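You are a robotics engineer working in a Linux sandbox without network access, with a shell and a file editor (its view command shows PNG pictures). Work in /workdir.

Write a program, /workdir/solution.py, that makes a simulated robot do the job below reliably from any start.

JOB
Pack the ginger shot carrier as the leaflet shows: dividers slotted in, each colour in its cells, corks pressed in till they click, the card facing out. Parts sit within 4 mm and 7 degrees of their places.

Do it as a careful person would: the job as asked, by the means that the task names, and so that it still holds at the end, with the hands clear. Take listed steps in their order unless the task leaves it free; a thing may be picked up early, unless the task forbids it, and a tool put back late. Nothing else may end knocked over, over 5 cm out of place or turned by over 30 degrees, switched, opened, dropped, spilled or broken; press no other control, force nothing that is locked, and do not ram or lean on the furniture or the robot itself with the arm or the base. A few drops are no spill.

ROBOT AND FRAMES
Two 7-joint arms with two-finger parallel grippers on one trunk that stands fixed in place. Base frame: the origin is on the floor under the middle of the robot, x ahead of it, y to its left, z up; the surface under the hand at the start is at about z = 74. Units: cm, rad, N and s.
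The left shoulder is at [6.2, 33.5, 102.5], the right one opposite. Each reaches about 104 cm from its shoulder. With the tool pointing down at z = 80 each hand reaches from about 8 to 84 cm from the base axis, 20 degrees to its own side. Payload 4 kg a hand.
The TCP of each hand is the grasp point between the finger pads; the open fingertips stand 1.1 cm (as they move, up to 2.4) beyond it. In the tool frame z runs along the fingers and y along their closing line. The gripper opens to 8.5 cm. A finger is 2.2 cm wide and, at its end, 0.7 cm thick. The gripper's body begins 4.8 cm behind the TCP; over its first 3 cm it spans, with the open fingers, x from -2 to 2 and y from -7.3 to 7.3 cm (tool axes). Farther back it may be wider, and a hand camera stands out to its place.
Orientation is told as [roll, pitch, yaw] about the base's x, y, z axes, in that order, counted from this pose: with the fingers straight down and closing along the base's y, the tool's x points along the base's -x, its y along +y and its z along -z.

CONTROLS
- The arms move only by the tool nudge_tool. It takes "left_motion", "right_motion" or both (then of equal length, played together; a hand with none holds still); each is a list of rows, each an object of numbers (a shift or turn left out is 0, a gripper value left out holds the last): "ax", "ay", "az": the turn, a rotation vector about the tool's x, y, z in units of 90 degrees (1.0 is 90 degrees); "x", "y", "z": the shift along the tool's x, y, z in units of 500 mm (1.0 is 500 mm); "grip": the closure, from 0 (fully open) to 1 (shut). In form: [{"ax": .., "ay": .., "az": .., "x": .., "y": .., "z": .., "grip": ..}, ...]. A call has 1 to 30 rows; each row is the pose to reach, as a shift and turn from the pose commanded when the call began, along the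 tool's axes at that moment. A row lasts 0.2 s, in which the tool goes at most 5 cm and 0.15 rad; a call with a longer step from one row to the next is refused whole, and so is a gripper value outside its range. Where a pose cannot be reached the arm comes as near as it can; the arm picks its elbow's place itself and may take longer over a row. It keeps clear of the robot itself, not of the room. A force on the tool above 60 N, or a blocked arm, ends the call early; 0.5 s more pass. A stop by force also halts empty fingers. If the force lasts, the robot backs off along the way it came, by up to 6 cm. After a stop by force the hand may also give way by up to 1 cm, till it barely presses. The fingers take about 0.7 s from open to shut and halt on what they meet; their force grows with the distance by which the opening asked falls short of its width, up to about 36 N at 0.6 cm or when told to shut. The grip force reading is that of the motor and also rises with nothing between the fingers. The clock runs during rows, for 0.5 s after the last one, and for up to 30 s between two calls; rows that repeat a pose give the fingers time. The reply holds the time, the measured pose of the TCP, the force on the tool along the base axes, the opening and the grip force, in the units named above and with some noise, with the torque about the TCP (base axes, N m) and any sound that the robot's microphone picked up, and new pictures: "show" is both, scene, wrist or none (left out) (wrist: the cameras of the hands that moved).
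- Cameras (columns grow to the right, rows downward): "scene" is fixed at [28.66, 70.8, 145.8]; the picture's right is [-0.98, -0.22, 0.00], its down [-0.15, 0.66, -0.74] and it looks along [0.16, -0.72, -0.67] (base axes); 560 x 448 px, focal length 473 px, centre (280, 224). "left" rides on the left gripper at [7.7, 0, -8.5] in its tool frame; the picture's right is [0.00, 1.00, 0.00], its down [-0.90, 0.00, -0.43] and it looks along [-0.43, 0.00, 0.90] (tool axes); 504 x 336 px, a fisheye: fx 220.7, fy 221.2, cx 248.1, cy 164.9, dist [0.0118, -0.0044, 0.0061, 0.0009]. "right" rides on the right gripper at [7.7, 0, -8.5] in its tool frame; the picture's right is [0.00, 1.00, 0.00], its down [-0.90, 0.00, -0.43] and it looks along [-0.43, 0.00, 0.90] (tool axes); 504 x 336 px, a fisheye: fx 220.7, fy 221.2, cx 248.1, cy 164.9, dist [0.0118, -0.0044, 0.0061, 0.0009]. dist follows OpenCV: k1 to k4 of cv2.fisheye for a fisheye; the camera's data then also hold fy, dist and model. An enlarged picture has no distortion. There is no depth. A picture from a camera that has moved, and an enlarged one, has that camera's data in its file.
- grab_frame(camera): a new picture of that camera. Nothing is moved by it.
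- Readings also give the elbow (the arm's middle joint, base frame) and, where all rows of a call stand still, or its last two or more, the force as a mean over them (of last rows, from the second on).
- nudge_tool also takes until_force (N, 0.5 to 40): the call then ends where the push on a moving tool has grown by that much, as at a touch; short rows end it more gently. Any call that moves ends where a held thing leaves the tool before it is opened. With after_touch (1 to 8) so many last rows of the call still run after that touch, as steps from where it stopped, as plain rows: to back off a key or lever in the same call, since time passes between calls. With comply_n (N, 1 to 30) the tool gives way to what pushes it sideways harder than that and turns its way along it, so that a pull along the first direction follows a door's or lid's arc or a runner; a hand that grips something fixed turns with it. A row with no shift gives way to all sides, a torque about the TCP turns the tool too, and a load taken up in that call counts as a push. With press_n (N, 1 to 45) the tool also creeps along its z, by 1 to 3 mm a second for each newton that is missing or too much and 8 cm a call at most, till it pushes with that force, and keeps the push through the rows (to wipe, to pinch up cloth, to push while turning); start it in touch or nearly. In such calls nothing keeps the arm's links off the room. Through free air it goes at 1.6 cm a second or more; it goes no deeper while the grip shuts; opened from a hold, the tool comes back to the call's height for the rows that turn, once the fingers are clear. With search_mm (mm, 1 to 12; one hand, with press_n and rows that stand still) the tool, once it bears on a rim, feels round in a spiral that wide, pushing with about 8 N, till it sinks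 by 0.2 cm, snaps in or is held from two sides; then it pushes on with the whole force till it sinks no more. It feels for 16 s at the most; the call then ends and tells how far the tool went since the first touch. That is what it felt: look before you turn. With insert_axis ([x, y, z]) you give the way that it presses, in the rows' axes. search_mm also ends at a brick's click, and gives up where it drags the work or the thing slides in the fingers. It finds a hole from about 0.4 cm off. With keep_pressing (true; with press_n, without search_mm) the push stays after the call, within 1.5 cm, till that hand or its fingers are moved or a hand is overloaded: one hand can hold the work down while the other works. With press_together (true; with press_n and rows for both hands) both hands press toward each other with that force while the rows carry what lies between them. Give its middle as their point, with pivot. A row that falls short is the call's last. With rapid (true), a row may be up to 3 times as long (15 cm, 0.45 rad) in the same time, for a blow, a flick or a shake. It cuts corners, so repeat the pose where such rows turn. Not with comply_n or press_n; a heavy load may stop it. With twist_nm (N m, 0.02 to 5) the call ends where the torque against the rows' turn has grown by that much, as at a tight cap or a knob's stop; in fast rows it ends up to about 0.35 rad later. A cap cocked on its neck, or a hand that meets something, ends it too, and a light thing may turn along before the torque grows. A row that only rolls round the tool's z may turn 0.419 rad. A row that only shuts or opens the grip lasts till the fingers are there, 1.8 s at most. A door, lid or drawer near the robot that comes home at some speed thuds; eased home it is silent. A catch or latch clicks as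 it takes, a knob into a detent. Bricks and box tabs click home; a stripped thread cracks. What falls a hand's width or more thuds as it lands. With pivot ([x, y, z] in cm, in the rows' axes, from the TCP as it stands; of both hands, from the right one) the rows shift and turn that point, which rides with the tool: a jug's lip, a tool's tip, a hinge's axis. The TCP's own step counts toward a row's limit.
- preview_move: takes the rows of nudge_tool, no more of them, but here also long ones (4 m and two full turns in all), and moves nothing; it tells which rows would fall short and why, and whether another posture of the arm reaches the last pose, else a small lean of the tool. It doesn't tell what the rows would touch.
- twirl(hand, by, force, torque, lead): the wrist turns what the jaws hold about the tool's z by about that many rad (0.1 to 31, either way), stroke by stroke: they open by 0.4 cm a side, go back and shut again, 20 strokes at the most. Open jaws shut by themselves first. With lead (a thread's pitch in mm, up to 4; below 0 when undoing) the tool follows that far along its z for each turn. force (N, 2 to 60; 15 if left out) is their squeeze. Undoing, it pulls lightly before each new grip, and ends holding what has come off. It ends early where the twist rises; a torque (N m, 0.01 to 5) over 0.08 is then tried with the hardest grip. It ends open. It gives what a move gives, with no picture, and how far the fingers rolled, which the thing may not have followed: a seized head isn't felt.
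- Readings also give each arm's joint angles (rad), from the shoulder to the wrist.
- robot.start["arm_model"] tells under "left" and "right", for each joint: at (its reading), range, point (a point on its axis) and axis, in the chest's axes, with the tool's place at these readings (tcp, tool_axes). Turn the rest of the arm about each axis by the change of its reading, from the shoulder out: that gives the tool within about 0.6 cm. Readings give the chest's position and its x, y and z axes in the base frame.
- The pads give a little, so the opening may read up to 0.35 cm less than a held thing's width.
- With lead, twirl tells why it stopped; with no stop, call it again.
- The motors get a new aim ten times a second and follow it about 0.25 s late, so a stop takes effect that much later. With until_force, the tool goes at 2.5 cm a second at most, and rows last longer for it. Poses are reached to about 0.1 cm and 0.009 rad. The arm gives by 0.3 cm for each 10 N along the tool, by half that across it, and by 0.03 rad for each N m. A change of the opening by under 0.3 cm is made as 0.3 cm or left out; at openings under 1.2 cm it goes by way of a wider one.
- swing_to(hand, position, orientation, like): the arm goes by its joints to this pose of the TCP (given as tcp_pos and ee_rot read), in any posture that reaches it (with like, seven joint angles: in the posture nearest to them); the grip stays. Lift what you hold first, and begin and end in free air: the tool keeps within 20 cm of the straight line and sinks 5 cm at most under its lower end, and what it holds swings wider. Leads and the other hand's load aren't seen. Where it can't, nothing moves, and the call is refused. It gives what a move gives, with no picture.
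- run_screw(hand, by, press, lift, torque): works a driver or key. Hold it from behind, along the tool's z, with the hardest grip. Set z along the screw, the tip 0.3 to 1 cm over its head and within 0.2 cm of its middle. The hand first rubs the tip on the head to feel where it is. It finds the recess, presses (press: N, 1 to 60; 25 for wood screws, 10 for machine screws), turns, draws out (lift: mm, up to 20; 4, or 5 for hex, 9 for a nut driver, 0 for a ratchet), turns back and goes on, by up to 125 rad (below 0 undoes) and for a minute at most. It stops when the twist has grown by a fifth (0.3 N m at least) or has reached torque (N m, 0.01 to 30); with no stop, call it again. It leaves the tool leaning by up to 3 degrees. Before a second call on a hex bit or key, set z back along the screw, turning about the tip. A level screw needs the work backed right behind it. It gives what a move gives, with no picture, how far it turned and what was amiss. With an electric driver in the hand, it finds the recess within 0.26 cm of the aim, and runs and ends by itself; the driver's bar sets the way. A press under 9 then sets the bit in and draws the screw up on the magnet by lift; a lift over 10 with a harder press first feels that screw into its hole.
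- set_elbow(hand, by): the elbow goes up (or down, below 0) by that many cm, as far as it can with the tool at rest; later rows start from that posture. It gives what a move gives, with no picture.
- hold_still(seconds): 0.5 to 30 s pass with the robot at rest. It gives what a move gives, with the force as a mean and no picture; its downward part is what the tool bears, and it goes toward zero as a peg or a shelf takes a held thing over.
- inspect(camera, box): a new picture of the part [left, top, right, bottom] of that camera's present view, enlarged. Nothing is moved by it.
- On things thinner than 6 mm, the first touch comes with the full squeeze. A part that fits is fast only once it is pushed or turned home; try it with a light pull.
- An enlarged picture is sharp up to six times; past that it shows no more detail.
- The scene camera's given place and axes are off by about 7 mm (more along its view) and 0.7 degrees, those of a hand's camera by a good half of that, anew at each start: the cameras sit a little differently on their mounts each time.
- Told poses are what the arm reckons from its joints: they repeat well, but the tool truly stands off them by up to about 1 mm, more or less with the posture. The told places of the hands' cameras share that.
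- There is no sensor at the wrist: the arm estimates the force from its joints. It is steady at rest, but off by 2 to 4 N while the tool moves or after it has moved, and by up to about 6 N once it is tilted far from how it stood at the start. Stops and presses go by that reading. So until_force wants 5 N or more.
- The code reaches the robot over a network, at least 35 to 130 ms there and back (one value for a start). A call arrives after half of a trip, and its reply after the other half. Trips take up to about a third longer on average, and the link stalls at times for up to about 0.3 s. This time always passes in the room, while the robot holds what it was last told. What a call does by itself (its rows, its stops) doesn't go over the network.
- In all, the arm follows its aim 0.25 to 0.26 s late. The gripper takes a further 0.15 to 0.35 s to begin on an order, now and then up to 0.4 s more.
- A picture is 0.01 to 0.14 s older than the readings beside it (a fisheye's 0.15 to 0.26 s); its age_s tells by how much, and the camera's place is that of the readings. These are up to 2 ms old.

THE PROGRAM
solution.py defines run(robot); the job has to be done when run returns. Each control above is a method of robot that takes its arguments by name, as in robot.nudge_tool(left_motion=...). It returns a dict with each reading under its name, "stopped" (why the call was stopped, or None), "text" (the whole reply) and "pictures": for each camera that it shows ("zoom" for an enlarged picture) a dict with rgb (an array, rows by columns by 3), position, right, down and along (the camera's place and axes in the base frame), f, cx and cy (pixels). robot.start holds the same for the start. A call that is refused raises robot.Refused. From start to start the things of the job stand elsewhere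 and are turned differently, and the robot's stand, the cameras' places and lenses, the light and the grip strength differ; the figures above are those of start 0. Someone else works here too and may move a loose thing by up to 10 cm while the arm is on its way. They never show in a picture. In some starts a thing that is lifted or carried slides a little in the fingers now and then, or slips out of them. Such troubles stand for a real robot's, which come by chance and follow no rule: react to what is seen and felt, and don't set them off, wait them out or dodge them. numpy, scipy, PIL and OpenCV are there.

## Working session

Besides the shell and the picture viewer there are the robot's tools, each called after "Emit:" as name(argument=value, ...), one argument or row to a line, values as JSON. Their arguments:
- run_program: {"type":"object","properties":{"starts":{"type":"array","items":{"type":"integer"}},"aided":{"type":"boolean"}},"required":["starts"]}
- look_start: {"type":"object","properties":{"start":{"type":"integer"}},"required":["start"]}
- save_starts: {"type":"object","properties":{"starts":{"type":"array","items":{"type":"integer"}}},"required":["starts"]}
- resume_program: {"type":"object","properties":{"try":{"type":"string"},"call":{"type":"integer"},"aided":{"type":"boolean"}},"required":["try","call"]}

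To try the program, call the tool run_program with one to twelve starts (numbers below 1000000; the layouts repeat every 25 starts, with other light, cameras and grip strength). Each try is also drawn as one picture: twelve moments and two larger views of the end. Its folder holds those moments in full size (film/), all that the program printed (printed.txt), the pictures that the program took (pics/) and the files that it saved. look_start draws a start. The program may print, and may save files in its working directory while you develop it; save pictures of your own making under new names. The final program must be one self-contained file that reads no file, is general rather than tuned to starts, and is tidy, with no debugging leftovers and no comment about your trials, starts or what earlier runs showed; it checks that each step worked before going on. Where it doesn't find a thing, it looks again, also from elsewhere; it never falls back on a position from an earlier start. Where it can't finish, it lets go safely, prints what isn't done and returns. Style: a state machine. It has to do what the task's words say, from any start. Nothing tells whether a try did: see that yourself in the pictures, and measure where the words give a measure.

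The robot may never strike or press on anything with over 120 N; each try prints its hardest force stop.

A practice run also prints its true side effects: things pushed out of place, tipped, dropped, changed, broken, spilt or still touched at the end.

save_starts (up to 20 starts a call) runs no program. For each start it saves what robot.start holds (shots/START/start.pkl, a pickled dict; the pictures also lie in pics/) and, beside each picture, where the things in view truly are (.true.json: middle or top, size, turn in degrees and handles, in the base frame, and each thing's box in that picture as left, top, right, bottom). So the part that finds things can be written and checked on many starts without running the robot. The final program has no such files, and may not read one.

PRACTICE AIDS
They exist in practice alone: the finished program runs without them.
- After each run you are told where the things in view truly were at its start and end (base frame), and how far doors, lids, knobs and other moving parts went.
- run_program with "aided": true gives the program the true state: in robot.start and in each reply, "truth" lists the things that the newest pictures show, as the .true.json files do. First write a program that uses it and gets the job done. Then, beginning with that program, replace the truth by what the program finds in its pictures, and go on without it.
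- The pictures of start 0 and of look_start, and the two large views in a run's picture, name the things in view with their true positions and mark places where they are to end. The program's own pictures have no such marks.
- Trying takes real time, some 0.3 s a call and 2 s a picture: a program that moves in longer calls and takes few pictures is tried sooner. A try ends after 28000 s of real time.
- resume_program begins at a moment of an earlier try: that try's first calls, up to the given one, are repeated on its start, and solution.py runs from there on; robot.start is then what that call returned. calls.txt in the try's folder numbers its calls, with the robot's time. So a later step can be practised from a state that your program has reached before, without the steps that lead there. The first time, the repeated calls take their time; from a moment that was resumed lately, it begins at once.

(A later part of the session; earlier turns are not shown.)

```bash
cd /workdir; cat dev/src/a_geometry.py dev/src/b_shapes.py dev/src/c_arm.py
```

```text
"""Pack the ginger shot carrier: dividers, bottles, corks, card, in the leaflet's order.

The file has five layers: geometry, the parts' shapes, the arms, vision, planning.
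The state machine `Packer` at the end drives them. Lengths are in cm, angles in rad.
"""
import enum
import itertools
import re
from dataclasses import dataclass, field, replace

import cv2
import numpy as np
from scipy import ndimage
from scipy.spatial.transform import Rotation

# ---------------------------------------------------------------------------- geometry

X, Y, Z = np.eye(3)
FINGERS_DOWN = np.diag([-1.0, 1.0, -1.0])


def unit(vectors):
    return vectors / (np.linalg.norm(vectors, axis=-1, keepdims=True) + 1e-12)


def wrap(angle):
    return (angle + np.pi) % (2 * np.pi) - np.pi


def turn(rotation_vector):
    return cv2.Rodrigues(np.asarray(rotation_vector, float))[0]


def turn_vector(matrix):
    return Rotation.from_matrix(matrix).as_rotvec()


class Frame:
    """A rigid placement: called on points in its own axes, it gives them in the outer ones."""

    def __init__(self, p=(0, 0, 0), R=np.eye(3)):
        self.p, self.R = np.array(p, float), R

    def __call__(self, points):
        return np.asarray(points, float) @ self.R.T + self.p

    def __matmul__(self, other):
        return Frame(self(other.p), self.R @ other.R)

    def inverse(self):
        return Frame(-self.p @ self.R, self.R.T)

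    def shifted(self, shift):
        return Frame(self.p + shift, self.R)

    @property
    def yaw(self):
        return np.arctan2(-self.R[0, 1], self.R[1, 1])

    @property
    def tilt(self):
        return np.arccos(np.clip(self.R[2, 2], -1, 1))


def placed(p, yaw=0.0, tilt=0.0):
    """The frame at p whose z leans by `tilt` toward the direction `yaw`."""
    return Frame(p, turn(yaw * Z) @ turn(tilt * Y))


def tool_frame(pose):
    """The frame of a hand's pose [x, y, z, roll, pitch, yaw]."""
    return Frame(pose[:3], turn(pose[5] * Z) @ turn(pose[4] * Y) @ turn(pose[3] * X) @ FINGERS_DOWN)


def tool_pose(frame, near_yaw=0.0):
    """The pose of a hand's frame, with the yaw wound to lie nearest to `near_yaw`."""
    roll, pitch, yaw = Rotation.from_matrix(frame.R @ FINGERS_DOWN).as_euler("xyz")
    return np.r_[frame.p, roll, pitch, near_yaw + wrap(yaw - near_yaw)]


def moved(pose, change):
    """A pose after a shift, or after a change of all its six numbers."""
    return pose + np.pad(change, (0, 6 - len(change)))


def steps(start, goal, stride=4.8, swing=0.14):
    """Evenly spaced poses from start (left out) to goal."""
    change = goal - start
    count = max(np.linalg.norm(change[:3]) / stride, np.linalg.norm(change[3:]) / swing, 1)
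    return np.linspace(start, goal, int(np.ceil(count)) + 1)[1:]


@dataclass
class Solid:
    """A box, or a cylinder about its z, with the given half sizes."""
    frame: Frame
    half: np.ndarray
    round: bool = False

    def within(self, outer):
        return Solid(outer @ self.frame, self.half, self.round)

    @property
    def corners(self):
        return self.frame(np.array(list(itertools.product((-1, 1), repeat=3))) * self.half)

    def distance(self, points):
        local = np.abs((points - self.frame.p) @ self.frame.R)
        if self.round:
            excess = np.c_[np.hypot(local[:, 0], local[:, 1]), local[:, 2]] - self.half[1:]
        else:
            excess = local - self.half
        return np.linalg.norm(np.maximum(excess, 0), axis=1) + np.minimum(excess.max(1), 0)

    def hides(self, points, eye, skin=0.03):
        """Which of the points lie behind this solid, seen from the eye."""
        start = (points - self.frame.p) @ self.frame.R
        ray = (eye - points) @ self.frame.R + 1e-9
        half = self.half - skin
        low, high = (-half - start) / ray, (half - start) / ray
        enter, leave = np.minimum(low, high).max(1), np.maximum(low, high).min(1)
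        if self.round:
            square = (ray[:, :2] ** 2).sum(1)
            middle = -(ray[:, :2] * start[:, :2]).sum(1) / square
            spare = middle ** 2 - ((start[:, :2] ** 2).sum(1) - half[0] ** 2) / square
            reach = np.sqrt(np.maximum(spare, 0))
            enter, leave = np.maximum(enter, middle - reach), np.minimum(leave, middle + reach)
        return (enter < leave) & (leave > 0) & (enter < 1)


def box(xs, ys, zs):
    spans = np.array([xs, ys, zs], float)
    return Solid(Frame(spans.mean(1)), np.abs(spans[:, 1] - spans[:, 0]) / 2)


def cylinder(radius, low, high):
    return Solid(Frame((0, 0, (low + high) / 2)), np.array([radius, radius, (high - low) / 2]), True)


def rod(start, end, radius):
    along = unit(end - start)
    frame = placed((start + end) / 2, np.arctan2(along[1], along[0]), np.arccos(along[2]))
    return Solid(frame, np.array([radius, radius, np.linalg.norm(end - start) / 2 + radius]), True)


# ---------------------------------------------------------------------------- shapes
# Every shape has its origin in the middle of its foot, with z up. A plate's length runs
# along its y. The crate's axes are those of the whole kit: its card holder faces -x.

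SIGNS = (-1, 1)
CRATE_X, CRATE_Y, CRATE_TOP, CRATE_FLOOR = 5.75, 8.3, 5.6, 0.6
INNER_X, INNER_Y, SLOT_DEPTH, SLOT_HALF = 4.85, 7.4, 0.4, 0.33
CELL, SHORT_HEIGHT = 5.1, 6.2
HOLDER_X, HOLDER_FRONT, HOLDER_Y, HOLDER_LEDGE, HOLDER_TOP = -5.91, -6.35, 3.85, 2.0, 4.67
BOARD = box((-19, 19), (-41, 41), (-1, 0))
TABLE = box((-22, 48), (-60, 60), (-6, -1))
RACK = box((12.7, 16.3), (-39.7, -10.8), (0, 1.6))
STANDS = [box((x - 1.1, x + 1.1), (y - half, y + half), (0, 1.3))
          for x, y, half in ((5, 19, 3.05), (5, 33, 3.05), (14, 26, 5.1), (14.5, 0, 2.5))]
BOTTLE_HEIGHT, BOTTLE_RADIUS, NECK_RADIUS = 9.2, 1.9, 1.25
PLUG_LENGTH, PLUG_RADIUS, CORK_HEIGHT, CAP_RADIUS = 1.2, 0.8, 2.6, 1.39


@dataclass(eq=False)
class Shape:
    name: str
    solids: list                                  # what it fills
    hulls: list                                   # point sets whose outlines show; the first is tinted
    edges: list = field(default_factory=list)     # lines that show where they aren't hidden
    tint: tuple = (0, 0, 0)                       # weights of log R, G, B that set it off from wood
    vivid: float = 0.45                           # how far its outline is told by that tint alone

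    @property
    def height(self):
        return max(hull[:, 2].max() for hull in self.hulls)


def rings(*profile, count=40):
    angles = np.linspace(0, 2 * np.pi, count, endpoint=False)
    return np.array([(r * np.cos(a), r * np.sin(a), z) for r, z in profile for a in angles])


def loop(points):
    return list(zip(points, np.roll(points, -1, axis=0)))


def plate_shape(name, thickness, side, tint, inner=()):
    """A plate whose outline is `side`, (y, z) from foot to top, and its mirror image."""
    outline = list(side) + [(-y, z) for y, z in reversed(side)]
    faces = [np.array([(s * thickness / 2, y, z) for y, z in outline]) for s in SIGNS]
    edges = loop(faces[0]) + loop(faces[1]) + list(zip(*faces))
    edges += [np.array([(s * thickness / 2, *a), (s * thickness / 2, *b)]) for a, b in inner for s in SIGNS]
    solids = []
    for low, high in zip(side, side[1:]):
        tiers = np.linspace(low, high, 2 + int(abs(high[0] - low[0])))
        for (y0, z0), (y1, z1) in zip(tiers, tiers[1:]):
            solids.append(box((-thickness / 2, thickness / 2), (-min(y0, y1), min(y0, y1)), (z0, z1)))
    return Shape(name, solids, [np.vstack(faces)], edges, tint, 0.9)


def crate_shape():
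    def corners(x, y, z):
        return np.array([(x, y, z), (-x, y, z), (-x, -y, z), (x, -y, z)])

    top, back_x, back_y = CRATE_TOP, INNER_X + SLOT_DEPTH, INNER_Y + SLOT_DEPTH
    rim, foot = corners(CRATE_X, CRATE_Y, top), corners(CRATE_X, CRATE_Y, 0)
    edges = loop(rim)
    solids = [box((-CRATE_X, CRATE_X), (-CRATE_Y, CRATE_Y), (0, CRATE_FLOOR)),
              box((HOLDER_FRONT, -CRATE_X), (-HOLDER_Y, HOLDER_Y), (HOLDER_LEDGE - 0.4, HOLDER_LEDGE))]
    cuts_y = [-INNER_Y] + [s * CELL / 2 + t * SLOT_HALF for s in SIGNS for t in SIGNS] + [INNER_Y]
    cuts_x = [-INNER_X, -SLOT_HALF, SLOT_HALF, INNER_X]
    for s in SIGNS:
        solids += [box((s * back_x, s * CRATE_X), (-CRATE_Y, CRATE_Y), (0, top)),
                   box((-CRATE_X, CRATE_X), (s * back_y, s * CRATE_Y), (0, top)),
                   box((HOLDER_FRONT, -CRATE_X), (s * (HOLDER_Y - 0.4), s * HOLDER_Y), (HOLDER_LEDGE, HOLDER_TOP))]
        for a, b in zip(cuts_y[::2], cuts_y[1::2]):
            solids.append(box((s * INNER_X, s * CRATE_X), (a, b), (0, top)))
            edges.append(((s * INNER_X, a, top), (s * INNER_X, b, top)))
        for a, b in zip(cuts_x[::2], cuts_x[1::2]):
            solids.append(box((a, b), (s * INNER_Y, s * CRATE_Y), (0, top)))
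            edges.append(((a, s * INNER_Y, top), (b, s * INNER_Y, top)))
        edges += [((s * back_x, a, top), (s * back_x, b, top)) for a, b in zip(cuts_y[1::2], cuts_y[2::2])]
        edges.append(((-SLOT_HALF, s * back_y, top), (SLOT_HALF, s * back_y, top)))
        for y in cuts_y[1:-1]:
            edges += [((s * INNER_X, y, top), end) for end in ((s * INNER_X, y, 1), (s * back_x, y, top))]
        for x in cuts_x[1:-1]:
            edges += [((x, s * INNER_Y, top), end) for end in ((x, s * INNER_Y, 1), (x, s * back_y, top))]
    return Shape("crate", solids, [np.vstack([rim, foot])], edges)


def bottle_shape(name, tint):
    solids = [cylinder(BOTTLE_RADIUS, 0, 5.9), cylinder(1.6, 5.9, 6.9), cylinder(NECK_RADIUS, 6.9, BOTTLE_HEIGHT)]
    hulls = [rings((1.72, 0), (BOTTLE_RADIUS, 0.2), (BOTTLE_RADIUS, 5.85), (NECK_RADIUS, 7.5)),
             rings((NECK_RADIUS, 7.5), (NECK_RADIUS, BOTTLE_HEIGHT))]
    return Shape(name, solids, hulls, loop(rings((0.94, BOTTLE_HEIGHT), count=24)), tint)


GREEN = (-1, 0.8, 0.2)
CRATE = crate_shape()
SHORT = plate_shape("short divider", 0.5, [(5.1, 0), (5.175, 0.1), (5.175, 6.03), (5.0, SHORT_HEIGHT)], GREEN,
                    [((s * 0.34, 3.1), (s * 0.34, 5.7)) for s in SIGNS])
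HANDLE = plate_shape("handle divider", 0.5, [(7.65, 0), (7.725, 0.1), (7.725, 6.6), (5.1, 12.05), (4.45, 12.45)],
                     GREEN, [((-2.6, z), (2.6, z)) for z in (9.2, 11.0)])
CARD = plate_shape("card", 0.2, [(3.3, 0), (3.3, 5.2)], (0, 0, 0), [((-3.3, 4.2), (3.3, 4.2))])
GINGER = bottle_shape("ginger bottle", (-0.5, 1.5, -1))
TURMERIC = bottle_shape("turmeric bottle", (0.3, 0.7, -1))
BEETROOT = bottle_shape("beetroot bottle", (0.7, -1.7, 0.7))
CORK = Shape("cork", [cylinder(CAP_RADIUS, PLUG_LENGTH, CORK_HEIGHT - 0.1), cylinder(PLUG_RADIUS, 0, PLUG_LENGTH)],
             [rings((CAP_RADIUS, PLUG_LENGTH), (CAP_RADIUS, 2.47), (1.255, CORK_HEIGHT)),
              rings((0.68, 0), (PLUG_RADIUS, 0.2), (PLUG_RADIUS, PLUG_LENGTH))],
             loop(rings((1.255, CORK_HEIGHT), count=24)), (-0.5, -0.7, 0.4))
LEAFLET_LEAN = np.array([np.sin(0.52), 0, np.cos(0.52)])
LEAFLET_SHEET = np.array([y * Y + up * LEAFLET_LEAN for y in np.linspace(-21, 21, 9) for up in np.linspace(0, 29.7, 9)])
LEAFLET = Shape("leaflet", [Solid(placed(14.85 * LEAFLET_LEAN + 0.2 * X, tilt=0.52), np.array([0.3, 21, 14.85])),
                            box((3, 19), (-21, 21), (0, 5)), box((8, 19), (-21, 21), (0, 14))],
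                [LEAFLET_SHEET], tint=(-0.5, 0, 1))
FITTINGS = Shape("stands", STANDS, [stand.corners for stand in STANDS])
BOTTLES = (GINGER, TURMERIC, BEETROOT)
DIVIDERS = (SHORT, HANDLE)
PLATES = (*DIVIDERS, CARD)


@dataclass(eq=False)
class Part:
    shape: Shape
    frame: Frame
    match: float = 0.0       # the share of its lines that the pictures bore out
    points: int = 0          # how many points of its lines were in view
    studied: bool = True     # False while it is only a guess from afar

    @property
    def evidence(self):
        """How many points were borne out, less a toll for each that was in view."""
        return self.match * (self.points + 5) - 0.35 * self.points

    @property
    def solids(self):
        return [solid.within(self.frame) for solid in self.shape.solids]

    @property
    def middle(self):
        return self.frame(self.shape.hulls[0].mean(0))

    @property
    def lowest(self):
        return self.frame(np.vstack(self.shape.hulls))[:, 2].min()

    @property
    def radius(self):
        points = np.vstack(self.shape.hulls)
        return np.linalg.norm(points - self.shape.hulls[0].mean(0), axis=1).max()


def fingertip(opening):
    """How far the fingertips stand beyond the grasp point."""
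    return np.sqrt(5.75 ** 2 - (opening / 2 - 0.55) ** 2) - 3.3


# ---------------------------------------------------------------------------- arms

WIDEST = 8.5
PARK_POSE = np.array([40.0, 47.0, 108.0, 0.0, 0.0, np.pi / 2])   # of the left hand
PARK_POSTURE = [-0.35, 0.2, 0.0, 1.5, 0.0, 1.45, 1.9]
MIRROR = np.array([1, -1, 1, -1, 1, -1])


class Chain:
    """An arm's joints, to foresee where its links go and whether it reaches."""

    def __init__(self, model, chest):
        self.zero = np.array(model["at"])
        self.limits = np.array(model["range"])
        self.axes = np.array(model["axis"]) @ chest.R.T
        self.points = chest(model["point"])
        self.tool = chest @ Frame(model["tcp"], np.array(model["tool_axes"]).T)
        self.skew = np.array([np.cross(np.eye(3), axis) for axis in unit(self.axes)])
        self.skew_squared = self.skew @ self.skew

    def forward(self, joints):
        """The tool's frame, and each joint's axis and a point on it."""
        change = (joints - self.zero)[:, None, None]
        turns = np.eye(3) + np.sin(change) * self.skew + (1 - np.cos(change)) * self.skew_squared
        axes, points = np.empty((7, 3)), np.empty((7, 3))
        R, p = np.eye(3), np.zeros(3)
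        for i in range(7):
            axes[i], points[i] = R @ self.axes[i], R @ self.points[i] + p
            R = R @ turns[i]
            p = points[i] - R @ self.points[i]
        return Frame(R @ self.tool.p + p, R @ self.tool.R), axes, points

    def track(self, joints, goal, margin):
        """The joints after the least change that brings the tool to a nearby frame; None near their limits."""
        for _ in range(6):
            tool, axes, points = self.forward(joints)
            error = np.r_[(goal.p - tool.p) / 100, np.cross(tool.R.T, goal.R.T).sum(0) / 2]
            if np.abs(error).max() < 2e-3:
                inside = (joints > self.limits[:, 0] + margin) & (joints < self.limits[:, 1] - margin)
                return joints if inside.all() and joints[3] > 0.45 else None
            jacobian = np.r_[np.cross(axes, tool.p - points).T / 100, axes.T]
            joints = joints + jacobian.T @ np.linalg.solve(jacobian @ jacobian.T + 1e-5 * np.eye(6), error)
        return None


class Arm:
    """One arm with its gripper and camera. Its poses are in the base frame, less `offset`."""

    def __init__(self, robot, side, readings):
        self.robot, self.side, self.readings = robot, side, readings
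        chest = Frame(readings["chest position"], np.array(readings["chest axes"]).T)
        self.chain = Chain(readings["arm_model"][side], chest)
        self.mirror = np.ones(6) if side == "left" else MIRROR
        self.offset = np.zeros(3)          # how far this arm's readings stand off the other's
        self.mount_error = Frame()         # the camera's true place, in its told axes
        self.aim = self.measured()         # the pose last commanded
        self.clicked = False               # whether a click was heard since this was cleared
        picture = readings["pictures"][side]
        self.lens = picture["f"], np.array([picture["cx"], picture["cy"]])
        self.picture_size = np.array(picture["rgb"].shape[1::-1])
        self.mount = tool_frame(self.aim).inverse() @ camera_frame(picture)

    def read(self, name):
        return np.array(self.readings[f"{self.side}_{name}"], float)

    def measured(self, near_yaw=0.0):
        pose = np.r_[self.read("tcp_pos") - self.offset, self.read("ee_rot")]
        pose[5] = near_yaw + wrap(pose[5] - near_yaw)
        return pose

    @property
    def pose(self):
        return self.measured(self.aim[5])

    @property
    def frame(self):
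        return tool_frame(self.pose)

    @property
    def joints(self):
        return self.read("joint angles")

    @property
    def opening(self):
        return float(self.read("opening"))

    def call(self, control, **arguments):
        reply = getattr(self.robot, control)(**arguments)
        self.readings.update(reply)
        self.clicked |= bool(re.search("heard:.*(snap|click)", reply["text"]))
        return reply

    def rows(self, poses, opening=None):
        """Poses as rows: shifts and turns from the aim, along the tool's axes."""
        back = tool_frame(self.aim).inverse()
        rows = []
        for pose in poses:
            step = back @ tool_frame(pose)
            values = np.r_[step.p / 50, turn_vector(step.R) / (np.pi / 2)]
            rows.append(dict(zip(("x", "y", "z", "ax", "ay", "az"), values.tolist())))
            if opening is not None:
                rows[-1]["grip"] = float(np.clip(1 - opening / WIDEST, 0, 1))
        return {f"{self.side}_motion": rows}

    def move(self, *goals, stride=4.8, opening=None, settle=False, **guards):
        """Go through the goals in straight lines. Gives why the move ended early, or None."""
        poses, start = [], self.aim
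        for goal in goals:
            poses += [start] * bool(poses) + list(steps(start, goal, stride))
            start = goal
        poses += [start] * 2 * settle
        while poses:
            count = sum(1 for _ in itertools.takewhile(
                lambda pose: np.linalg.norm(pose[3:] - self.aim[3:]) < 3.0, poses[:30]))
            batch, poses = poses[:count], poses[count:]
            reply = self.call("nudge_tool", **self.rows(batch, opening), **guards)
            self.aim = self.measured((self.aim[5] + batch[-1][5]) / 2)
            if reply["stopped"] or "out of reach" in reply["text"]:
                return reply["stopped"] or "out of reach"
            # In free air the arm stands within half a motor step of its aim.
            slack = np.inf if guards else np.repeat([0.06, 0.005], 3)
            self.aim = np.clip(batch[-1], self.aim - slack, self.aim + slack)
        return None

    def home_in(self, goal, point, tolerance):
        """Bring a point that rides on the tool to where the goal puts it, finer than a motor step.

        The motors stop within half a step of their aim, each time a little differently. So an
        axis that is off backs away and comes again, while the others are left as they stand.
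        """
        wanted = tool_frame(goal)(point)
        stop = self.move(goal, settle=True)
        for _ in range(10):
            error = np.r_[wanted - self.frame(point), 0, 0, goal[5] - self.pose[5]]
            off = np.abs(error) > (tolerance, tolerance, 0.15, 1, 1, tolerance / 9)
            if stop or not off.any():
                break
            pose = self.pose + error * off
            stop = self.move(pose + off * (-0.2, -0.2, 0.2, 0, 0, 0.02), pose, settle=True)
        return stop

    def grip(self, opening):
        """Drive the fingers to an opening and wait till they are there."""
        return self.call("nudge_tool", **self.rows([self.aim], opening))

    def press(self, force):
        """Push along the fingers for a while."""
        self.call("nudge_tool", **self.rows([self.aim] * 8), press_n=force)
        self.aim = self.pose

    def reset_posture(self):
        """Swing to the parking pose with the elbow up and the wrist unwound."""
        pose = PARK_POSE * self.mirror
        try:
            self.call("swing_to", hand=self.side, position=pose[:3].tolist(),
                      orientation=pose[3:].tolist(), like=PARK_POSTURE)
        except self.robot.Refused:
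            return False
        self.aim = self.measured(pose[5])
        return True

    def sight_pose(self, target, distance, yaw, pitch=0.0, roll=0.0):
        """The pose from which the camera sees the target just ahead of the fingertips."""
        pose = np.array([0, 0, 0, roll, pitch, yaw])
        eye = np.asarray(target) - distance * tool_frame(pose).R @ unit(np.array([-0.22, 0, 1]))
        return moved(pose, eye - tool_frame(pose)(self.mount.p))

    def look(self, target, radius):
        """An enlarged picture of the ball of that radius round the target."""
        local = (self.frame @ self.mount @ self.mount_error).inverse()(target)
        focal, centre = self.lens
        middle = centre + focal * np.arccos(unit(local)[2]) * unit(local[:2])
        half = np.clip(focal * np.arctan(radius / np.linalg.norm(local)), 42, self.picture_size[1] / 2)
        middle = np.clip(middle, half, self.picture_size - half)
        corners = np.r_[middle - half, middle + half].round().astype(int).tolist()
        reply = self.robot.inspect(camera=self.side, box=corners)
        return View(reply["pictures"]["zoom"], self)


def camera_frame(picture):
    return Frame(picture["position"], np.array([picture["right"], picture["down"], picture["along"]]).T)
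```

```bash
cd /workdir; cat dev/src/d_vision.py dev/src/e_scene.py
```

```text
# ---------------------------------------------------------------------------- vision

class View:
    """An enlarged picture from a hand's camera. It follows later changes of the calibration."""

    def __init__(self, picture, arm):
        self.arm, self.tool = arm, arm.frame
        # Moves go by the hand's reading, so the camera's place is reckoned from that reading too.
        axes = camera_frame(picture).R
        self.told = Frame(self.tool.p + axes @ arm.mount.R.T @ arm.mount.p, axes)
        self.focal, self.centre = picture["f"], np.array([picture["cx"], picture["cy"]]) - 0.5
        self.size = np.array(picture["rgb"].shape[1::-1])
        self.log_rgb = np.log(picture["rgb"].astype(np.float32) + 12)
        self.blurred = {}
        tip, half = fingertip(arm.opening), arm.opening / 2
        self.fingers = [box((-6, 2.2), (-7.5, 7.5), (-9, -4.6))]
        for s in SIGNS:
            self.fingers += [box((-1.25, 1.25), (s * (half - 0.08), s * (half + 1.6)), (tip - 3.9, tip + 0.15)),
                             box((-2.1, 2.1), (s * (half + 0.1), s * (half + 4.5)), (-5, tip - 3.2))]

    @property
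    def eye(self):
        return self.told @ self.arm.mount_error

    def project(self, points):
        local = self.eye.inverse()(points)
        return self.centre + self.focal * local[..., :2] / np.maximum(local[..., 2:], 0.1)

    def scale(self, point):
        """Pixels to the cm at a point."""
        return self.focal / max(self.eye.inverse()(point)[2], 0.1)

    def shows(self, points, solids=(), border=3):
        """Which points lie in the picture, and behind neither the fingers nor the solids."""
        pixels, eye, tool = self.project(points), self.eye.p, self.tool
        seen = ((pixels > border) & (pixels < self.size - border)).all(-1)
        for solid in [finger.within(tool) for finger in self.fingers] + list(solids):
            seen[seen] = ~solid.hides(points[seen], eye)
        return seen

    def tint_image(self, tint, known, blur):
        """How much of a tint each pixel has; NaN on the fingers and the known parts."""
        image = cv2.GaussianBlur(self.log_rgb @ unit(np.float32(tint)), (0, 0), min(blur, 10))
        hulls = [self.tool(finger.corners) for finger in self.fingers[1:]]
        for points in hulls + [part.frame(hull) for part in known for hull in part.shape.hulls]:
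            ahead = points[self.eye.inverse()(points)[:, 2] > 0.5]
            if len(ahead) > 2:
                cv2.fillConvexPoly(image, cv2.convexHull(self.project(ahead).astype(np.int32)), np.nan)
        return image

    def green_patches(self, known):
        """For each pixel the number of its patch of more green than red: 0 for none, -1 where it may be hidden."""
        green = self.tint_image((-1, 1, 0), [part for part in known if part.shape in (*DIVIDERS, LEAFLET)], 1.0) > 0.025
        return ndimage.label(green)[0] - (np.isnan(self.tint_image((-1, 1, 0), known, 1.0)) & ~green)

    def sample(self, pixels, blur=1.0):
        """Log R, G, B at an array of pixels (rows, columns, 2), after a blur of about that width."""
        level = max(0, round(np.log2(blur / 0.8)))
        if level not in self.blurred:
            self.blurred[level] = cv2.GaussianBlur(self.log_rgb, (0, 0), 0.8 * 2 ** level)
        return cv2.remap(self.blurred[level], pixels.astype(np.float32), None, cv2.INTER_LINEAR,
                         borderMode=cv2.BORDER_REPLICATE)


class Patch:
    """One patch of a view, taken as a silhouette."""

    def __init__(self, view, labels, number):
        self.view, self.inside, self.open = view, labels == number, labels >= 0
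        rim = ndimage.binary_dilation(np.pad(self.inside, 1)) & ~np.pad(self.inside, 1)
        self.cut_off = 1 - np.pad(self.open, 1)[rim].mean()      # the share of its rim that isn't its own

    def overlap(self, part):
        """How well a part covers it, from 0 to 1."""
        corners = cv2.convexHull(self.view.project(part.frame(part.shape.hulls[0])).astype(np.int32))
        covered = cv2.fillConvexPoly(np.zeros(self.inside.shape, np.uint8), corners, 1).view(bool) & self.open
        return np.count_nonzero(covered & self.inside) / np.count_nonzero(covered | self.inside)

    @staticmethod
    def meeting_point(patches):
        """The point nearest to the rays through the patches' middles."""
        matrix, vector = 1e-9 * np.eye(3), np.zeros(3)
        for patch in patches:
            view = patch.view
            ray = unit(view.eye.R @ np.r_[np.argwhere(patch.inside).mean(0)[::-1] - view.centre, view.focal])
            across = (np.eye(3) - np.outer(ray, ray)) / (0.03 + patch.cut_off)
            matrix, vector = matrix + across, vector + across @ view.eye.p
        return np.linalg.solve(matrix, vector)


def along_lines(starts, ends, spacing):
    """Points spread along lines, and the lines' directions there. The spacing may differ by axis."""
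    counts = np.linalg.norm((ends - starts) / spacing, axis=1)
    reached = np.r_[0, np.cumsum(counts)]
    at = np.arange(0.5, reached[-1])
    line = np.searchsorted(reached, at) - 1
    return starts[line] + (ends - starts)[line] * ((at - reached[line]) / counts[line])[:, None], unit(ends - starts)[line]


def outline(part, view, blockers):
    """A part's visible lines as points, pixels, normals and whether its tint lies inside them."""
    shape, spacing = part.shape, np.full(3, min(part.radius / 12, 16 / view.scale(part.middle)))
    if shape in PLATES:
        spacing[0] = shape.hulls[0].max(0)[0] / 3
    rims = [hull[cv2.convexHull(view.project(part.frame(hull)).astype(np.float32), returnPoints=False)[:, 0]]
            for hull in shape.hulls]
    lines = [along_lines(rim, np.roll(rim, -1, axis=0), spacing) for rim in rims]
    if len(shape.edges):
        points, directions = along_lines(*np.swapaxes(shape.edges, 0, 1), spacing)
        corners = view.project(part.frame(rims[0]))
        sides = unit(np.roll(corners, -1, axis=0) - corners)[:, ::-1] * (1, -1)
        apart = np.abs((view.project(part.frame(points)) @ sides.T - (corners * sides).sum(1)).max(1)) > 2
        lines.append((points[apart], directions[apart]))
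    points, directions = map(np.vstack, zip(*lines))
    points, directions = part.frame(points), directions @ part.frame.R.T
    tinted = (np.arange(len(points)) < len(lines[0][0])) & any(shape.tint)
    seen = view.shows(points, blockers + ([] if shape in BOTTLES else part.solids))
    points, directions = points[seen], directions[seen]
    pixels = view.project(points)
    tangents = unit(view.project(points + 0.01 * directions) - pixels)
    return points, pixels, np.c_[tangents[:, 1], -tangents[:, 0]], tinted[seen]


def find_edges(view, pixels, normals, tinted, shape, reaches, blur):
    """Along each normal, how far off its edge lies (pixels) and how strong it is.

    The outline is first slid as a whole, each point by up to its reach, onto the best fitting edges.
    Where a point has a tint, edges with that tint on their inner side count more.
    """
    reach, step = reaches.max(), blur * 0.75
    count = int(1.4 * reach / step) + 4
    offsets = step * np.arange(-count, count + 1)
    lines = pixels[:, None] + offsets[:, None] * normals[:, None]
    aside = 2 * blur * normals[:, None, ::-1] * (1, -1)
    profile = sum(view.sample(lines + k * aside, blur) for k in (-1, 0, 1)) / 3
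    rise = profile[:, :-4] - profile[:, 4:]
    slope = np.linalg.norm(rise, axis=2)
    toward_tint = (1 - shape.vivid) * slope + shape.vivid * rise @ unit(np.array(shape.tint))
    slope[tinted] = 1.8 * np.maximum(toward_tint, 0)[tinted]
    offsets, rows, reaches = offsets[2:-2], np.arange(len(pixels)), reaches[:, None]

    grid = np.linspace(-1, 1, 17)
    slides = reach * np.array([(a, b) for a in grid for b in grid if a * a + b * b <= 1])
    shifts = np.clip(normals @ slides.T, -reaches, reaches)
    table = ndimage.maximum_filter1d(slope / (slope + 0.15), 1 + 2 * int(reach / 12 / step + 0.5), axis=1)
    scores = table[rows[:, None], np.rint((shifts - offsets[0]) / step).astype(int)].mean(0)
    expected = shifts[:, [np.argmax(scores * (1 - 0.1 * (slides ** 2).sum(1) / reach ** 2))]]

    inner = slope[:, 1:-1]
    peaks = (inner >= slope[:, :-2]) & (inner > slope[:, 2:])
    nearness = np.exp(-((offsets[1:-1] - expected) / np.maximum(reaches / 2.5, 2 * blur)) ** 2)
    best = np.argmax(peaks * inner / (inner + 0.1) * nearness, axis=1) + 1
    before, peak, after = (slope[rows, best + k] for k in (-1, 0, 1))
    vertex = np.clip((after - before) / (2 * peak - before - after + 1e-9) / 2, -0.5, 0.5)
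    return offsets[best] + step * vertex, peak * peaks[rows, best - 1]


def fit(part, views, spread, reach=0.5, others=(), about=None, calibrate=False, finest=0.1):
    """The part moved onto the edges that the views show, and how well it then matches.

    `spread` is how far its guess may be off: three shifts and three turns, along and about the
    axes of the frame `about` (else the base's, through its middle). The search for edges narrows
    from `reach` to `finest`. With `calibrate` the mounting of the views' camera is fitted too.
    """
    part = replace(part)
    variance = np.r_[spread, np.repeat([0.5, 0.01] if calibrate else [1e-6, 1e-6], 3)] ** 2
    blockers = [[solid for other in others if in_the_way(other, part, view) for solid in other.solids]
                for view in views]
    total = np.zeros(12)
    for reach in [*np.geomspace(reach, finest, 2 + int(2 * np.log(reach / finest))), finest]:
        pivot = about or Frame(part.middle)
        slopes, gaps, weights, widths = [np.zeros((0, 12))], [[]], [[]], [[]]
        for view, solids in zip(views, blockers):
            points, pixels, normals, tinted = outline(part, view, solids)
            if len(points) < 3:
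                continue
            eye, scale = view.eye, view.scale(part.middle)
            local = eye.inverse()(points)
            pull = np.c_[normals, -(normals * local[:, :2]).sum(1) / local[:, 2]] * view.focal / local[:, 2:]
            push = pull @ eye.R.T
            slopes.append(np.c_[push @ pivot.R, np.cross(points - pivot.p, push) @ pivot.R,
                                -pull, -np.cross(local, pull)])
            doubt = 3 * np.sqrt(slopes[-1] ** 2 @ variance)
            reaches = np.maximum(np.clip(doubt, finest * scale, reach * scale), 2.5)
            gap, contrast = find_edges(view, pixels, normals, tinted, part.shape, reaches, max(0.8, scale / 50))
            gaps.append(gap)
            weights.append(contrast ** 2 / (contrast ** 2 + 0.06 ** 2))
            widths.append(reaches / 4)
        slopes, gaps, weights, widths = map(np.concatenate, (slopes, gaps, weights, widths))
        change = np.zeros(12)
        for softness in (4, 2, 1.5, 1.5):
            misses = (gaps - slopes @ change) / widths
            trust = weights / (1 + (misses / softness) ** 2) ** 2 / widths ** 2 / 4
            change = np.linalg.solve(slopes.T * trust @ slopes + np.diag(1 / variance),
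                                     slopes.T * trust @ gaps - total / variance)
        total += change
        part.frame = pivot @ Frame(change[:3], turn(change[3:6])) @ pivot.inverse() @ part.frame
        part.points = len(weights)
        part.match = (weights / (1 + (misses / 1.5) ** 4)).sum() / (part.points + 5)
        if calibrate:
            arm = views[0].arm
            arm.mount_error = arm.mount_error @ Frame(change[6:9], turn(change[9:]))
    return part


def in_the_way(other, part, view):
    """Whether another part may hide some of this one in a view."""
    if other.shape is FITTINGS:
        return part.shape in PLATES
    ray, to_other = view.eye.p - part.middle, other.middle - part.middle
    nearest = ray * np.clip(to_other @ ray / (ray @ ray), 0, 1)
    return np.linalg.norm(to_other - nearest) < other.radius + part.radius


def scan(views, spots, inner, outer, tint, known=(), blur=0.3):
    """For each spot and pair of offsets, how much more tint the views show at the inner one.

    Known parts and the fingers are left out. Gives the mean over the views and their number.
    """
    total, count = np.zeros((2, len(spots), len(outer)))
    for view in views:
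        near = np.flatnonzero((np.abs(view.project(spots) / view.size - 0.5) < 0.55 + np.abs(outer).max() / 30).all(1))
        if not len(near):
            continue
        image = view.tint_image(tint, known, blur * view.scale(spots[near].mean(0)))
        for some in np.array_split(near, 1 + len(near) // 20000):
            inside, outside = (cv2.remap(image, view.project(spots[some, None] + offsets).astype(np.float32), None,
                                         cv2.INTER_NEAREST, borderValue=np.nan) for offsets in (inner, outer))
            contrast = np.clip(inside - outside, -0.3, 0.5)
            total[some] += np.nan_to_num(contrast)
            count[some] += np.isfinite(contrast)
    return total / (count + 0.5), count


def ground_grid(xs, ys, step):
    return np.array([(x, y, 0) for x in np.arange(*xs, step) for y in np.arange(*ys, step)])


def peaks(spots, scores, least, apart):
    """The best spots, from the highest score down to `least`, at least `apart` from each other."""
    scores = scores.copy()
    while scores.max(initial=-np.inf) > least:
        best = np.argmax(scores)
        yield best
        scores[np.linalg.norm((spots - spots[best])[:, :2], axis=1) < apart] = -np.inf


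# ---------------------------------------------------------------------------- scene

STOCK = {SHORT: 2, HANDLE: 1, CARD: 1, GINGER: 2, TURMERIC: 2, BEETROOT: 2, CORK: 6}
SURE = {SHORT: 0.5, HANDLE: 0.45, CARD: 0.45, GINGER: 0.35, TURMERIC: 0.35, BEETROOT: 0.35, CORK: 0.55, CRATE: 0.45}
CORK_ON_RIMS = 1.06                                # a cork's tilt on the rims of its cap and plug
FLAT = [1, 1, 0.01, 1e-3, 1e-3, 0.1]               # spreads for `fit`: a part on a known level
LOOSE = [2, 2, 1, 0.25, 0.25, 0.4]                 # a part of which little is known
FREE = [1, 1, 0.3, 0.1, 0.1, 0.3]                  # a part that may lean


def crate_guesses(views, board_height):
    """Frames at which a reddish block of the crate's size stands on the pale board, the likeliest first."""
    spots = ground_grid((28, 72), (-30, 30), 1.0) + board_height * Z
    sides = np.array([(a, b, 0) for a in (-1, 0, 1) for b in (-1, 0, 1) if a or b])
    inner, outer = sides * (CRATE_X - 1.5, CRATE_Y - 1.5, 0) + 3 * Z, sides * (CRATE_X + 3, CRATE_Y + 3, 0) + 3 * Z
    guesses = []
    for yaw in np.linspace(-0.6, 0.6, 13):
        spin = turn(yaw * Z)
        scores = scan(views, spots, inner @ spin.T, outer @ spin.T, (1, -1, -0.3))[0].clip(max=0.25).mean(1)
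        guesses += [(scores[i], placed(spots[i], yaw)) for i in itertools.islice(peaks(spots, scores, 0.03, 3), 2)]
    return [frame for _, frame in sorted(guesses, key=lambda guess: -guess[0])[:8]]


def find_crate(views, board_height):
    """The empty crate, if its edges bear out one of the guesses."""
    fits = [fit(Part(CRATE, frame), views, [2, 2, 1, 1e-4, 1e-4, 0.2], 2.0, finest=0.4)
            for frame in crate_guesses(views, board_height)]
    return max((part for part in fits if part.match > 0.5), key=lambda part: part.match, default=None)


def colour_of(bottle, views):
    """The kind of bottle that its most colourful spots tell, or None if they are too dull."""
    points = bottle.frame(rings((0.6, 5.0), (0.6, 6.0), (0.6, 7.0), count=6))
    samples = np.vstack([view.sample(view.project(points)[None], 1.5)[0][view.shows(points)] for view in views])
    samples = samples[np.argsort(np.ptp(samples, axis=1))[len(samples) // 2:]]
    if len(samples) < 3 or np.median(np.ptp(samples, axis=1)) < 0.35:
        return None
    red, green, blue = np.exp(samples.T)
    hue = np.degrees(np.median(np.arctan2(np.sqrt(3) * (green - blue), 2 * red - green - blue)))
    return GINGER if hue > 39.5 else TURMERIC if hue > 18 else BEETROOT


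class Scene:
    """What is known of the bench: the kit, the leaflet, and the loose and the packed parts."""

    def __init__(self, crate):
        self.origin = crate.frame      # of the board, in whose middle the crate stands at first
        self.crate, self.leaflet = crate, None
        self.loose, self.packed = [], []

    def parts(self, without=None):
        """Everything that may hide something from a camera."""
        parts = [self.crate, self.leaflet, Part(FITTINGS, self.origin), *self.loose, *self.packed]
        return [part for part in parts if part not in (None, without)]

    def solids(self, without=None):
        """Everything that a hand must keep off, with the wall and what lies past the table's ends."""
        room = [TABLE, BOARD, RACK, box((48, 60), (-120, 120), (-1, 150))]
        room += [box((-22, 48), (s * 64, s * 120), (-1, 26)) for s in SIGNS]
        return ([solid.within(self.origin) for solid in room]
                + [solid for part in self.parts(without) for solid in part.solids])

    def ground(self, points):
        """The height of the table or the board under the points."""
        local = self.origin.inverse()(points)
        return self.origin.p[2] - (np.abs(local[..., :2]) > BOARD.half[:2]).any(-1)

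    def from_edge(self, points):
        """How far the points lie within the table's nearest edge."""
        return (TABLE.half - np.abs((self.origin @ TABLE.frame).inverse()(points)))[..., :2].min(-1)

    def missing(self, shape):
        return STOCK[shape] - sum(part.shape is shape for part in self.loose + self.packed)

    @property
    def complete(self):
        return all(self.missing(shape) <= 0 for shape in STOCK)

    def views_of(self, part, views, count=4):
        """The views that show most of a part, largest first."""
        points = part.frame(part.shape.hulls[0][::3])
        others = [other for other in self.parts(part) if other.shape in (LEAFLET, HANDLE)]
        shares = [view.shows(points, [s for other in others for s in other.solids]).mean() for view in views]
        rated = [(share * view.scale(part.middle), view) for share, view in zip(shares, views) if share > 0.5]
        return [view for _, view in sorted(rated, key=lambda pair: -pair[0])[:count]]

    def refit(self, part, views, spread=FLAT, reach=0.7, **options):
        return fit(part, views, spread, reach, self.parts(part), **options)

    def move_crate(self, frame):
        """Follow the crate, and all that is in it, to where it has been pushed."""
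        level = placed(np.r_[frame.p[:2], self.origin.p[2]], frame.yaw)
        for part in self.packed:
            part.frame = level @ self.crate.frame.inverse() @ part.frame
        self.crate.frame = level

    def follow_crate(self, views):
        """Find the crate anew, with what is packed in it, in case it has been moved."""
        kept, fits = self.crate.frame, []
        for frame in [kept, *crate_guesses(views, self.origin.p[2])]:
            self.move_crate(frame)
            for reach in (2.0, 0.5):
                seen = self.refit(self.crate, views, [2, 2, 0.1, 1e-4, 1e-4, 0.2], reach, finest=reach / 5)
                self.move_crate(seen.frame)
            fits.append(seen)
        best = max(fits, key=lambda part: part.match)
        self.move_crate(best.frame if best.match > SURE[CRATE] else kept)

    def find_leaflet(self, views):
        """The leaflet: a white sheet that leans back from the table."""
        spots = self.origin(ground_grid((16, 42), (-30, 30), 1.0) - Z)
        across, up = np.linspace(-19, 19, 7)[:, None] * Y, np.array([2, 5, 9])[:, None] * LEAFLET_LEAN
        inner = np.vstack([across + 0.8 * LEAFLET_LEAN, up + 20 * Y, up - 20 * Y])
        outer = np.vstack([across - 1.2 * X, up + 22.3 * Y, up - 22.3 * Y])
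        guesses = []
        for yaw in self.origin.yaw + np.linspace(-0.5, 0.5, 17):
            spin = turn(yaw * Z)
            scores = scan(views, spots, inner @ spin.T, outer @ spin.T, LEAFLET.tint)[0].clip(max=0.25).mean(1)
            guesses.append((scores.max(), Part(LEAFLET, placed(spots[scores.argmax()] + 0.4 * Z, yaw))))
        found = fit(max(guesses, key=lambda guess: guess[0])[1], views, [2, 2, 0.3, 1e-3, 0.05, 0.1], 1.5, finest=0.2)
        self.leaflet = found if found.match > 0.5 else self.leaflet

    def drop_absent(self, views):
        """Forget the loose parts that are no longer where they were."""
        for part in list(self.loose):
            near = self.views_of(part, views)
            if len(near) > 1:
                found = self.refit(part, near)
                part.frame, part.match = found.frame, found.match
                if found.match < SURE[part.shape]:
                    self.loose.remove(part)

    def take_stock(self, views, barren=(), likely=()):
        """Find the parts that are missing: first at the likely spots, and not near the barren ones."""
        self.find_in_stands(views)
        if any(self.missing(shape) > 0 for shape in DIVIDERS):
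            self.find_fallen(views, barren)
        searches = [(TURMERIC, (GINGER, TURMERIC)), (BEETROOT, (BEETROOT,)), (CORK, (CORK,))]
        for lying, (model, kinds) in itertools.product((False, True), searches):
            if any(self.missing(kind) > 0 for kind in kinds):
                self.find_round(views, model, kinds, lying, barren, likely)

    def is_free(self, part):
        return all(np.linalg.norm(part.middle - other.middle) > 2.2 for other in self.loose + self.packed)

    def find_in_stands(self, views):
        """Look in each stand for the dividers and the card."""
        for stand in STANDS:
            foot = self.origin @ Frame(stand.frame.p * (1, 1, 0))
            guesses = [Part(shape, foot) for shape in PLATES if self.missing(shape) > 0]
            fits = [self.refit(guess, near, reach=0.5) for guess in guesses
                    if self.is_free(guess) and (near := self.views_of(guess, views))]
            best = max(fits, key=lambda part: part.match, default=None)
            if best and best.match > SURE[best.shape]:
                self.loose.append(best)

    def table_spots(self, step, barren=()):
        """A grid over the table and the board, without the surroundings of the barren spots."""
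        spots = self.origin(ground_grid((-22, 38), (-60, 60), step))
        for spot in barren:
            spots = spots[np.linalg.norm((spots - spot)[:, :2], axis=1) > 3]
        spots[:, 2] = self.ground(spots)
        return spots

    def find_fallen(self, views, barren):
        """Find missing dividers that lie or lean anywhere, by the green patches that the views show."""
        spots = np.vstack([self.table_spots(1.0) + height * Z for height in (0.5, 2, 4, 6)])
        images = [view.green_patches(self.parts()) for view in views]
        labels = np.array([ndimage.map_coordinates(image, view.project(spots).T[::-1], order=0, cval=-1)
                           for view, image in zip(views, images)]).reshape(len(views), len(spots))
        for blob in itertools.islice(peaks(spots, (labels > 0).sum(0) - 2.0 * (labels == 0).sum(0), 1.5, 10), 4):
            patches = [Patch(*seen) for seen in zip(views, images, labels[:, blob]) if seen[2] > 0]
            best = self.divider_from(sorted(patches, key=lambda patch: patch.cut_off)[:4])
            if best and self.is_free(best) and all(np.linalg.norm(best.middle - spot) > 3 for spot in barren):
                corners = best.frame(best.shape.hulls[0])
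                frame = best.frame.shifted(np.clip((self.ground(corners) - corners[:, 2]).max(), 0, 0.25) * Z)
                self.loose.append(replace(best, frame=frame, studied=False))

    def divider_from(self, patches):
        """The missing divider that has these patches for its silhouettes, if its edges bear it out."""
        def overlap(part):
            return np.mean([patch.overlap(part) for patch in patches])

        def improved(part):
            for step, change in itertools.product((1, 1, 0.5, 0.5, 0.25), np.eye(6)):
                part = max([part] + [nudged(part, s * step * change * np.repeat([0.6, 0.12], 3)) for s in SIGNS],
                           key=overlap)
            return part

        views, middle = [patch.view for patch in patches], Patch.meeting_point(patches)
        turns = [placed(middle, yaw, tilt) @ Frame(R=turn(spin * X)) for yaw in np.arange(24) * np.pi / 12
                 for tilt in np.arange(9) * np.pi / 16 for spin in np.arange(6 if tilt < 1.3 else 1) * np.pi / 6]
        guesses = [Part(shape, frame @ Frame(-0.45 * shape.height * Z))
                   for shape in DIVIDERS if self.missing(shape) > 0 for frame in turns]
        guesses = sorted(map(improved, sorted(guesses, key=overlap)[-24:]), key=overlap)[-5:]
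        fits = sorted((self.refit(guess, views, LOOSE, 1.0, finest=0.3) for guess in guesses), key=overlap)[-3:]
        # A short divider's top differs from its foot only by the notch.
        fits = [self.refit(guess, views, FREE, 0.4) for part in fits for guess in (part, upside_down(part))]
        fits = [part for part in fits if part.match > SURE[part.shape] and overlap(part) > 0.6]
        return max(fits, key=lambda part: part.evidence, default=None)

    def find_round(self, views, model, kinds, lying, barren, likely):
        """Find missing bottles or corks: blobs that stand out by the model's tint to most sides, and fit its outline."""
        heights, radii = ((1.9, 1.1), (1.0, 2.2)) if model is CORK else ((2.0,) if lying else (6.0,), (0.5, 3.2))
        spots, dull_sides = self.table_spots(0.5, barren), 3 if lying and model is CORK else 2
        scores = np.max([np.sort(scan(views, spots, *(rings((radius, height), count=8) for radius in radii),
                                      model.tint, self.parts())[0])[:, dull_sides] for height in heights], axis=0)
        for spot in likely if lying else ():
            scores += np.linalg.norm((spots - spot)[:, :2], axis=1) < 0.4
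        for blob in itertools.islice(peaks(spots, scores, 0.05, 2.0), 16 if lying else 24):
            part = self.identify(model, spots[blob], views, lying)
            if part and part.shape in kinds and self.missing(part.shape) > 0:
                self.loose.append(part)
            if all(self.missing(kind) <= 0 for kind in kinds):
                return

    def rough_fits(self, guesses, views, reach):
        """The guesses after sliding and turning on their level, the likeliest first."""
        fits = [self.refit(guess, views[:3], [1, 1, 1e-3, 1e-3, 1e-3, 0.3], reach, finest=0.3) for guess in guesses]
        return sorted(fits, key=lambda part: -part.evidence)

    def identify(self, model, spot, views, lying):
        """The bottle or cork that stands, or else lies, at a spot, if the views bear one out."""
        upright = resting(model, spot)
        views = self.views_of(upright, views)
        if len(views) < 2 or not self.is_free(upright):
            return None
        levels = set(self.ground(spot + rings((1.5, 0), count=4)))      # two, at the board's edge
        guesses = [resting(model, np.r_[spot[:2], level], tilt=tilt)
                   for level in levels for tilt in ((0, np.pi) if model is CORK else (0,))]
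        if model is CORK and RACK.within(self.origin).distance(spot[None])[0] < 0.1:
            guesses.append(resting(model, spot + (2 * RACK.half[2] - PLUG_LENGTH) * Z))
        if lying:
            guesses += [resting(model, spot, yaw, tilt) for yaw in np.linspace(0, 2 * np.pi, 12, endpoint=False)
                        for tilt in ((np.pi / 2, CORK_ON_RIMS) if model is CORK else (np.pi / 2,))]
        rough = self.rough_fits(guesses, views, 0.9 if model is CORK else 2.0)
        if lying and model is not CORK:
            # The label splits a bottle's blob, so search along its axis, either way round.
            lead = next(part for part in rough if part.frame.tilt > 1)
            foot, axis, yaw = np.r_[lead.middle[:2], spot[2]], lead.frame.R[:, 2], lead.frame.yaw
            guesses = [resting(model, foot + shift * axis, yaw + flip, np.pi / 2)
                       for shift in (-3, -1.5, 0, 1.5, 3) for flip in (0, np.pi)]
            rough = sorted(rough + self.rough_fits(guesses, views, 1.0), key=lambda part: -part.evidence)
        fits = [self.refit(part, views, FREE, 0.4) for part in rough[:4]]
        fits = [part for part, guess in zip(fits, rough) if abs(part.lowest - guess.lowest) < 0.45]
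        best = max(fits, key=lambda part: part.evidence, default=None)
        if not best or best.match < SURE[model] + (0 if lying else 0.15) or not self.is_free(best):
            return None
        if not lying and best.frame.tilt > 0.12:
            return None
        if min(best.frame.tilt, np.pi - best.frame.tilt) < 0.12:
            level = placed(best.frame.p, tilt=np.pi * round(best.frame.tilt / np.pi))
            best = self.refit(replace(best, frame=level), views, [1, 1, 0.3, 1e-3, 1e-3, 1e-3], 0.2)
        best.shape = CORK if model is CORK else colour_of(best, views)
        best.studied = not lying
        return best


def nudged(part, change):
    """A part after a shift along and a turn about its own axes, through its middle."""
    middle = Frame(part.shape.hulls[0].mean(0))
    return replace(part, frame=part.frame @ middle @ Frame(change[:3], turn(change[3:])) @ middle.inverse())


def upside_down(plate):
    return nudged(plate, np.pi * np.eye(6)[3])


def resting(shape, spot, yaw=0.0, tilt=0.0, turned=None):
    """A part with its middle over a spot and its lowest point on it."""
    part = Part(shape, placed((0, 0, 0), yaw, tilt) if turned is None else Frame(R=turned))
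    part.frame = part.frame.shifted(spot - np.r_[part.middle[:2], part.lowest])
    return part
```

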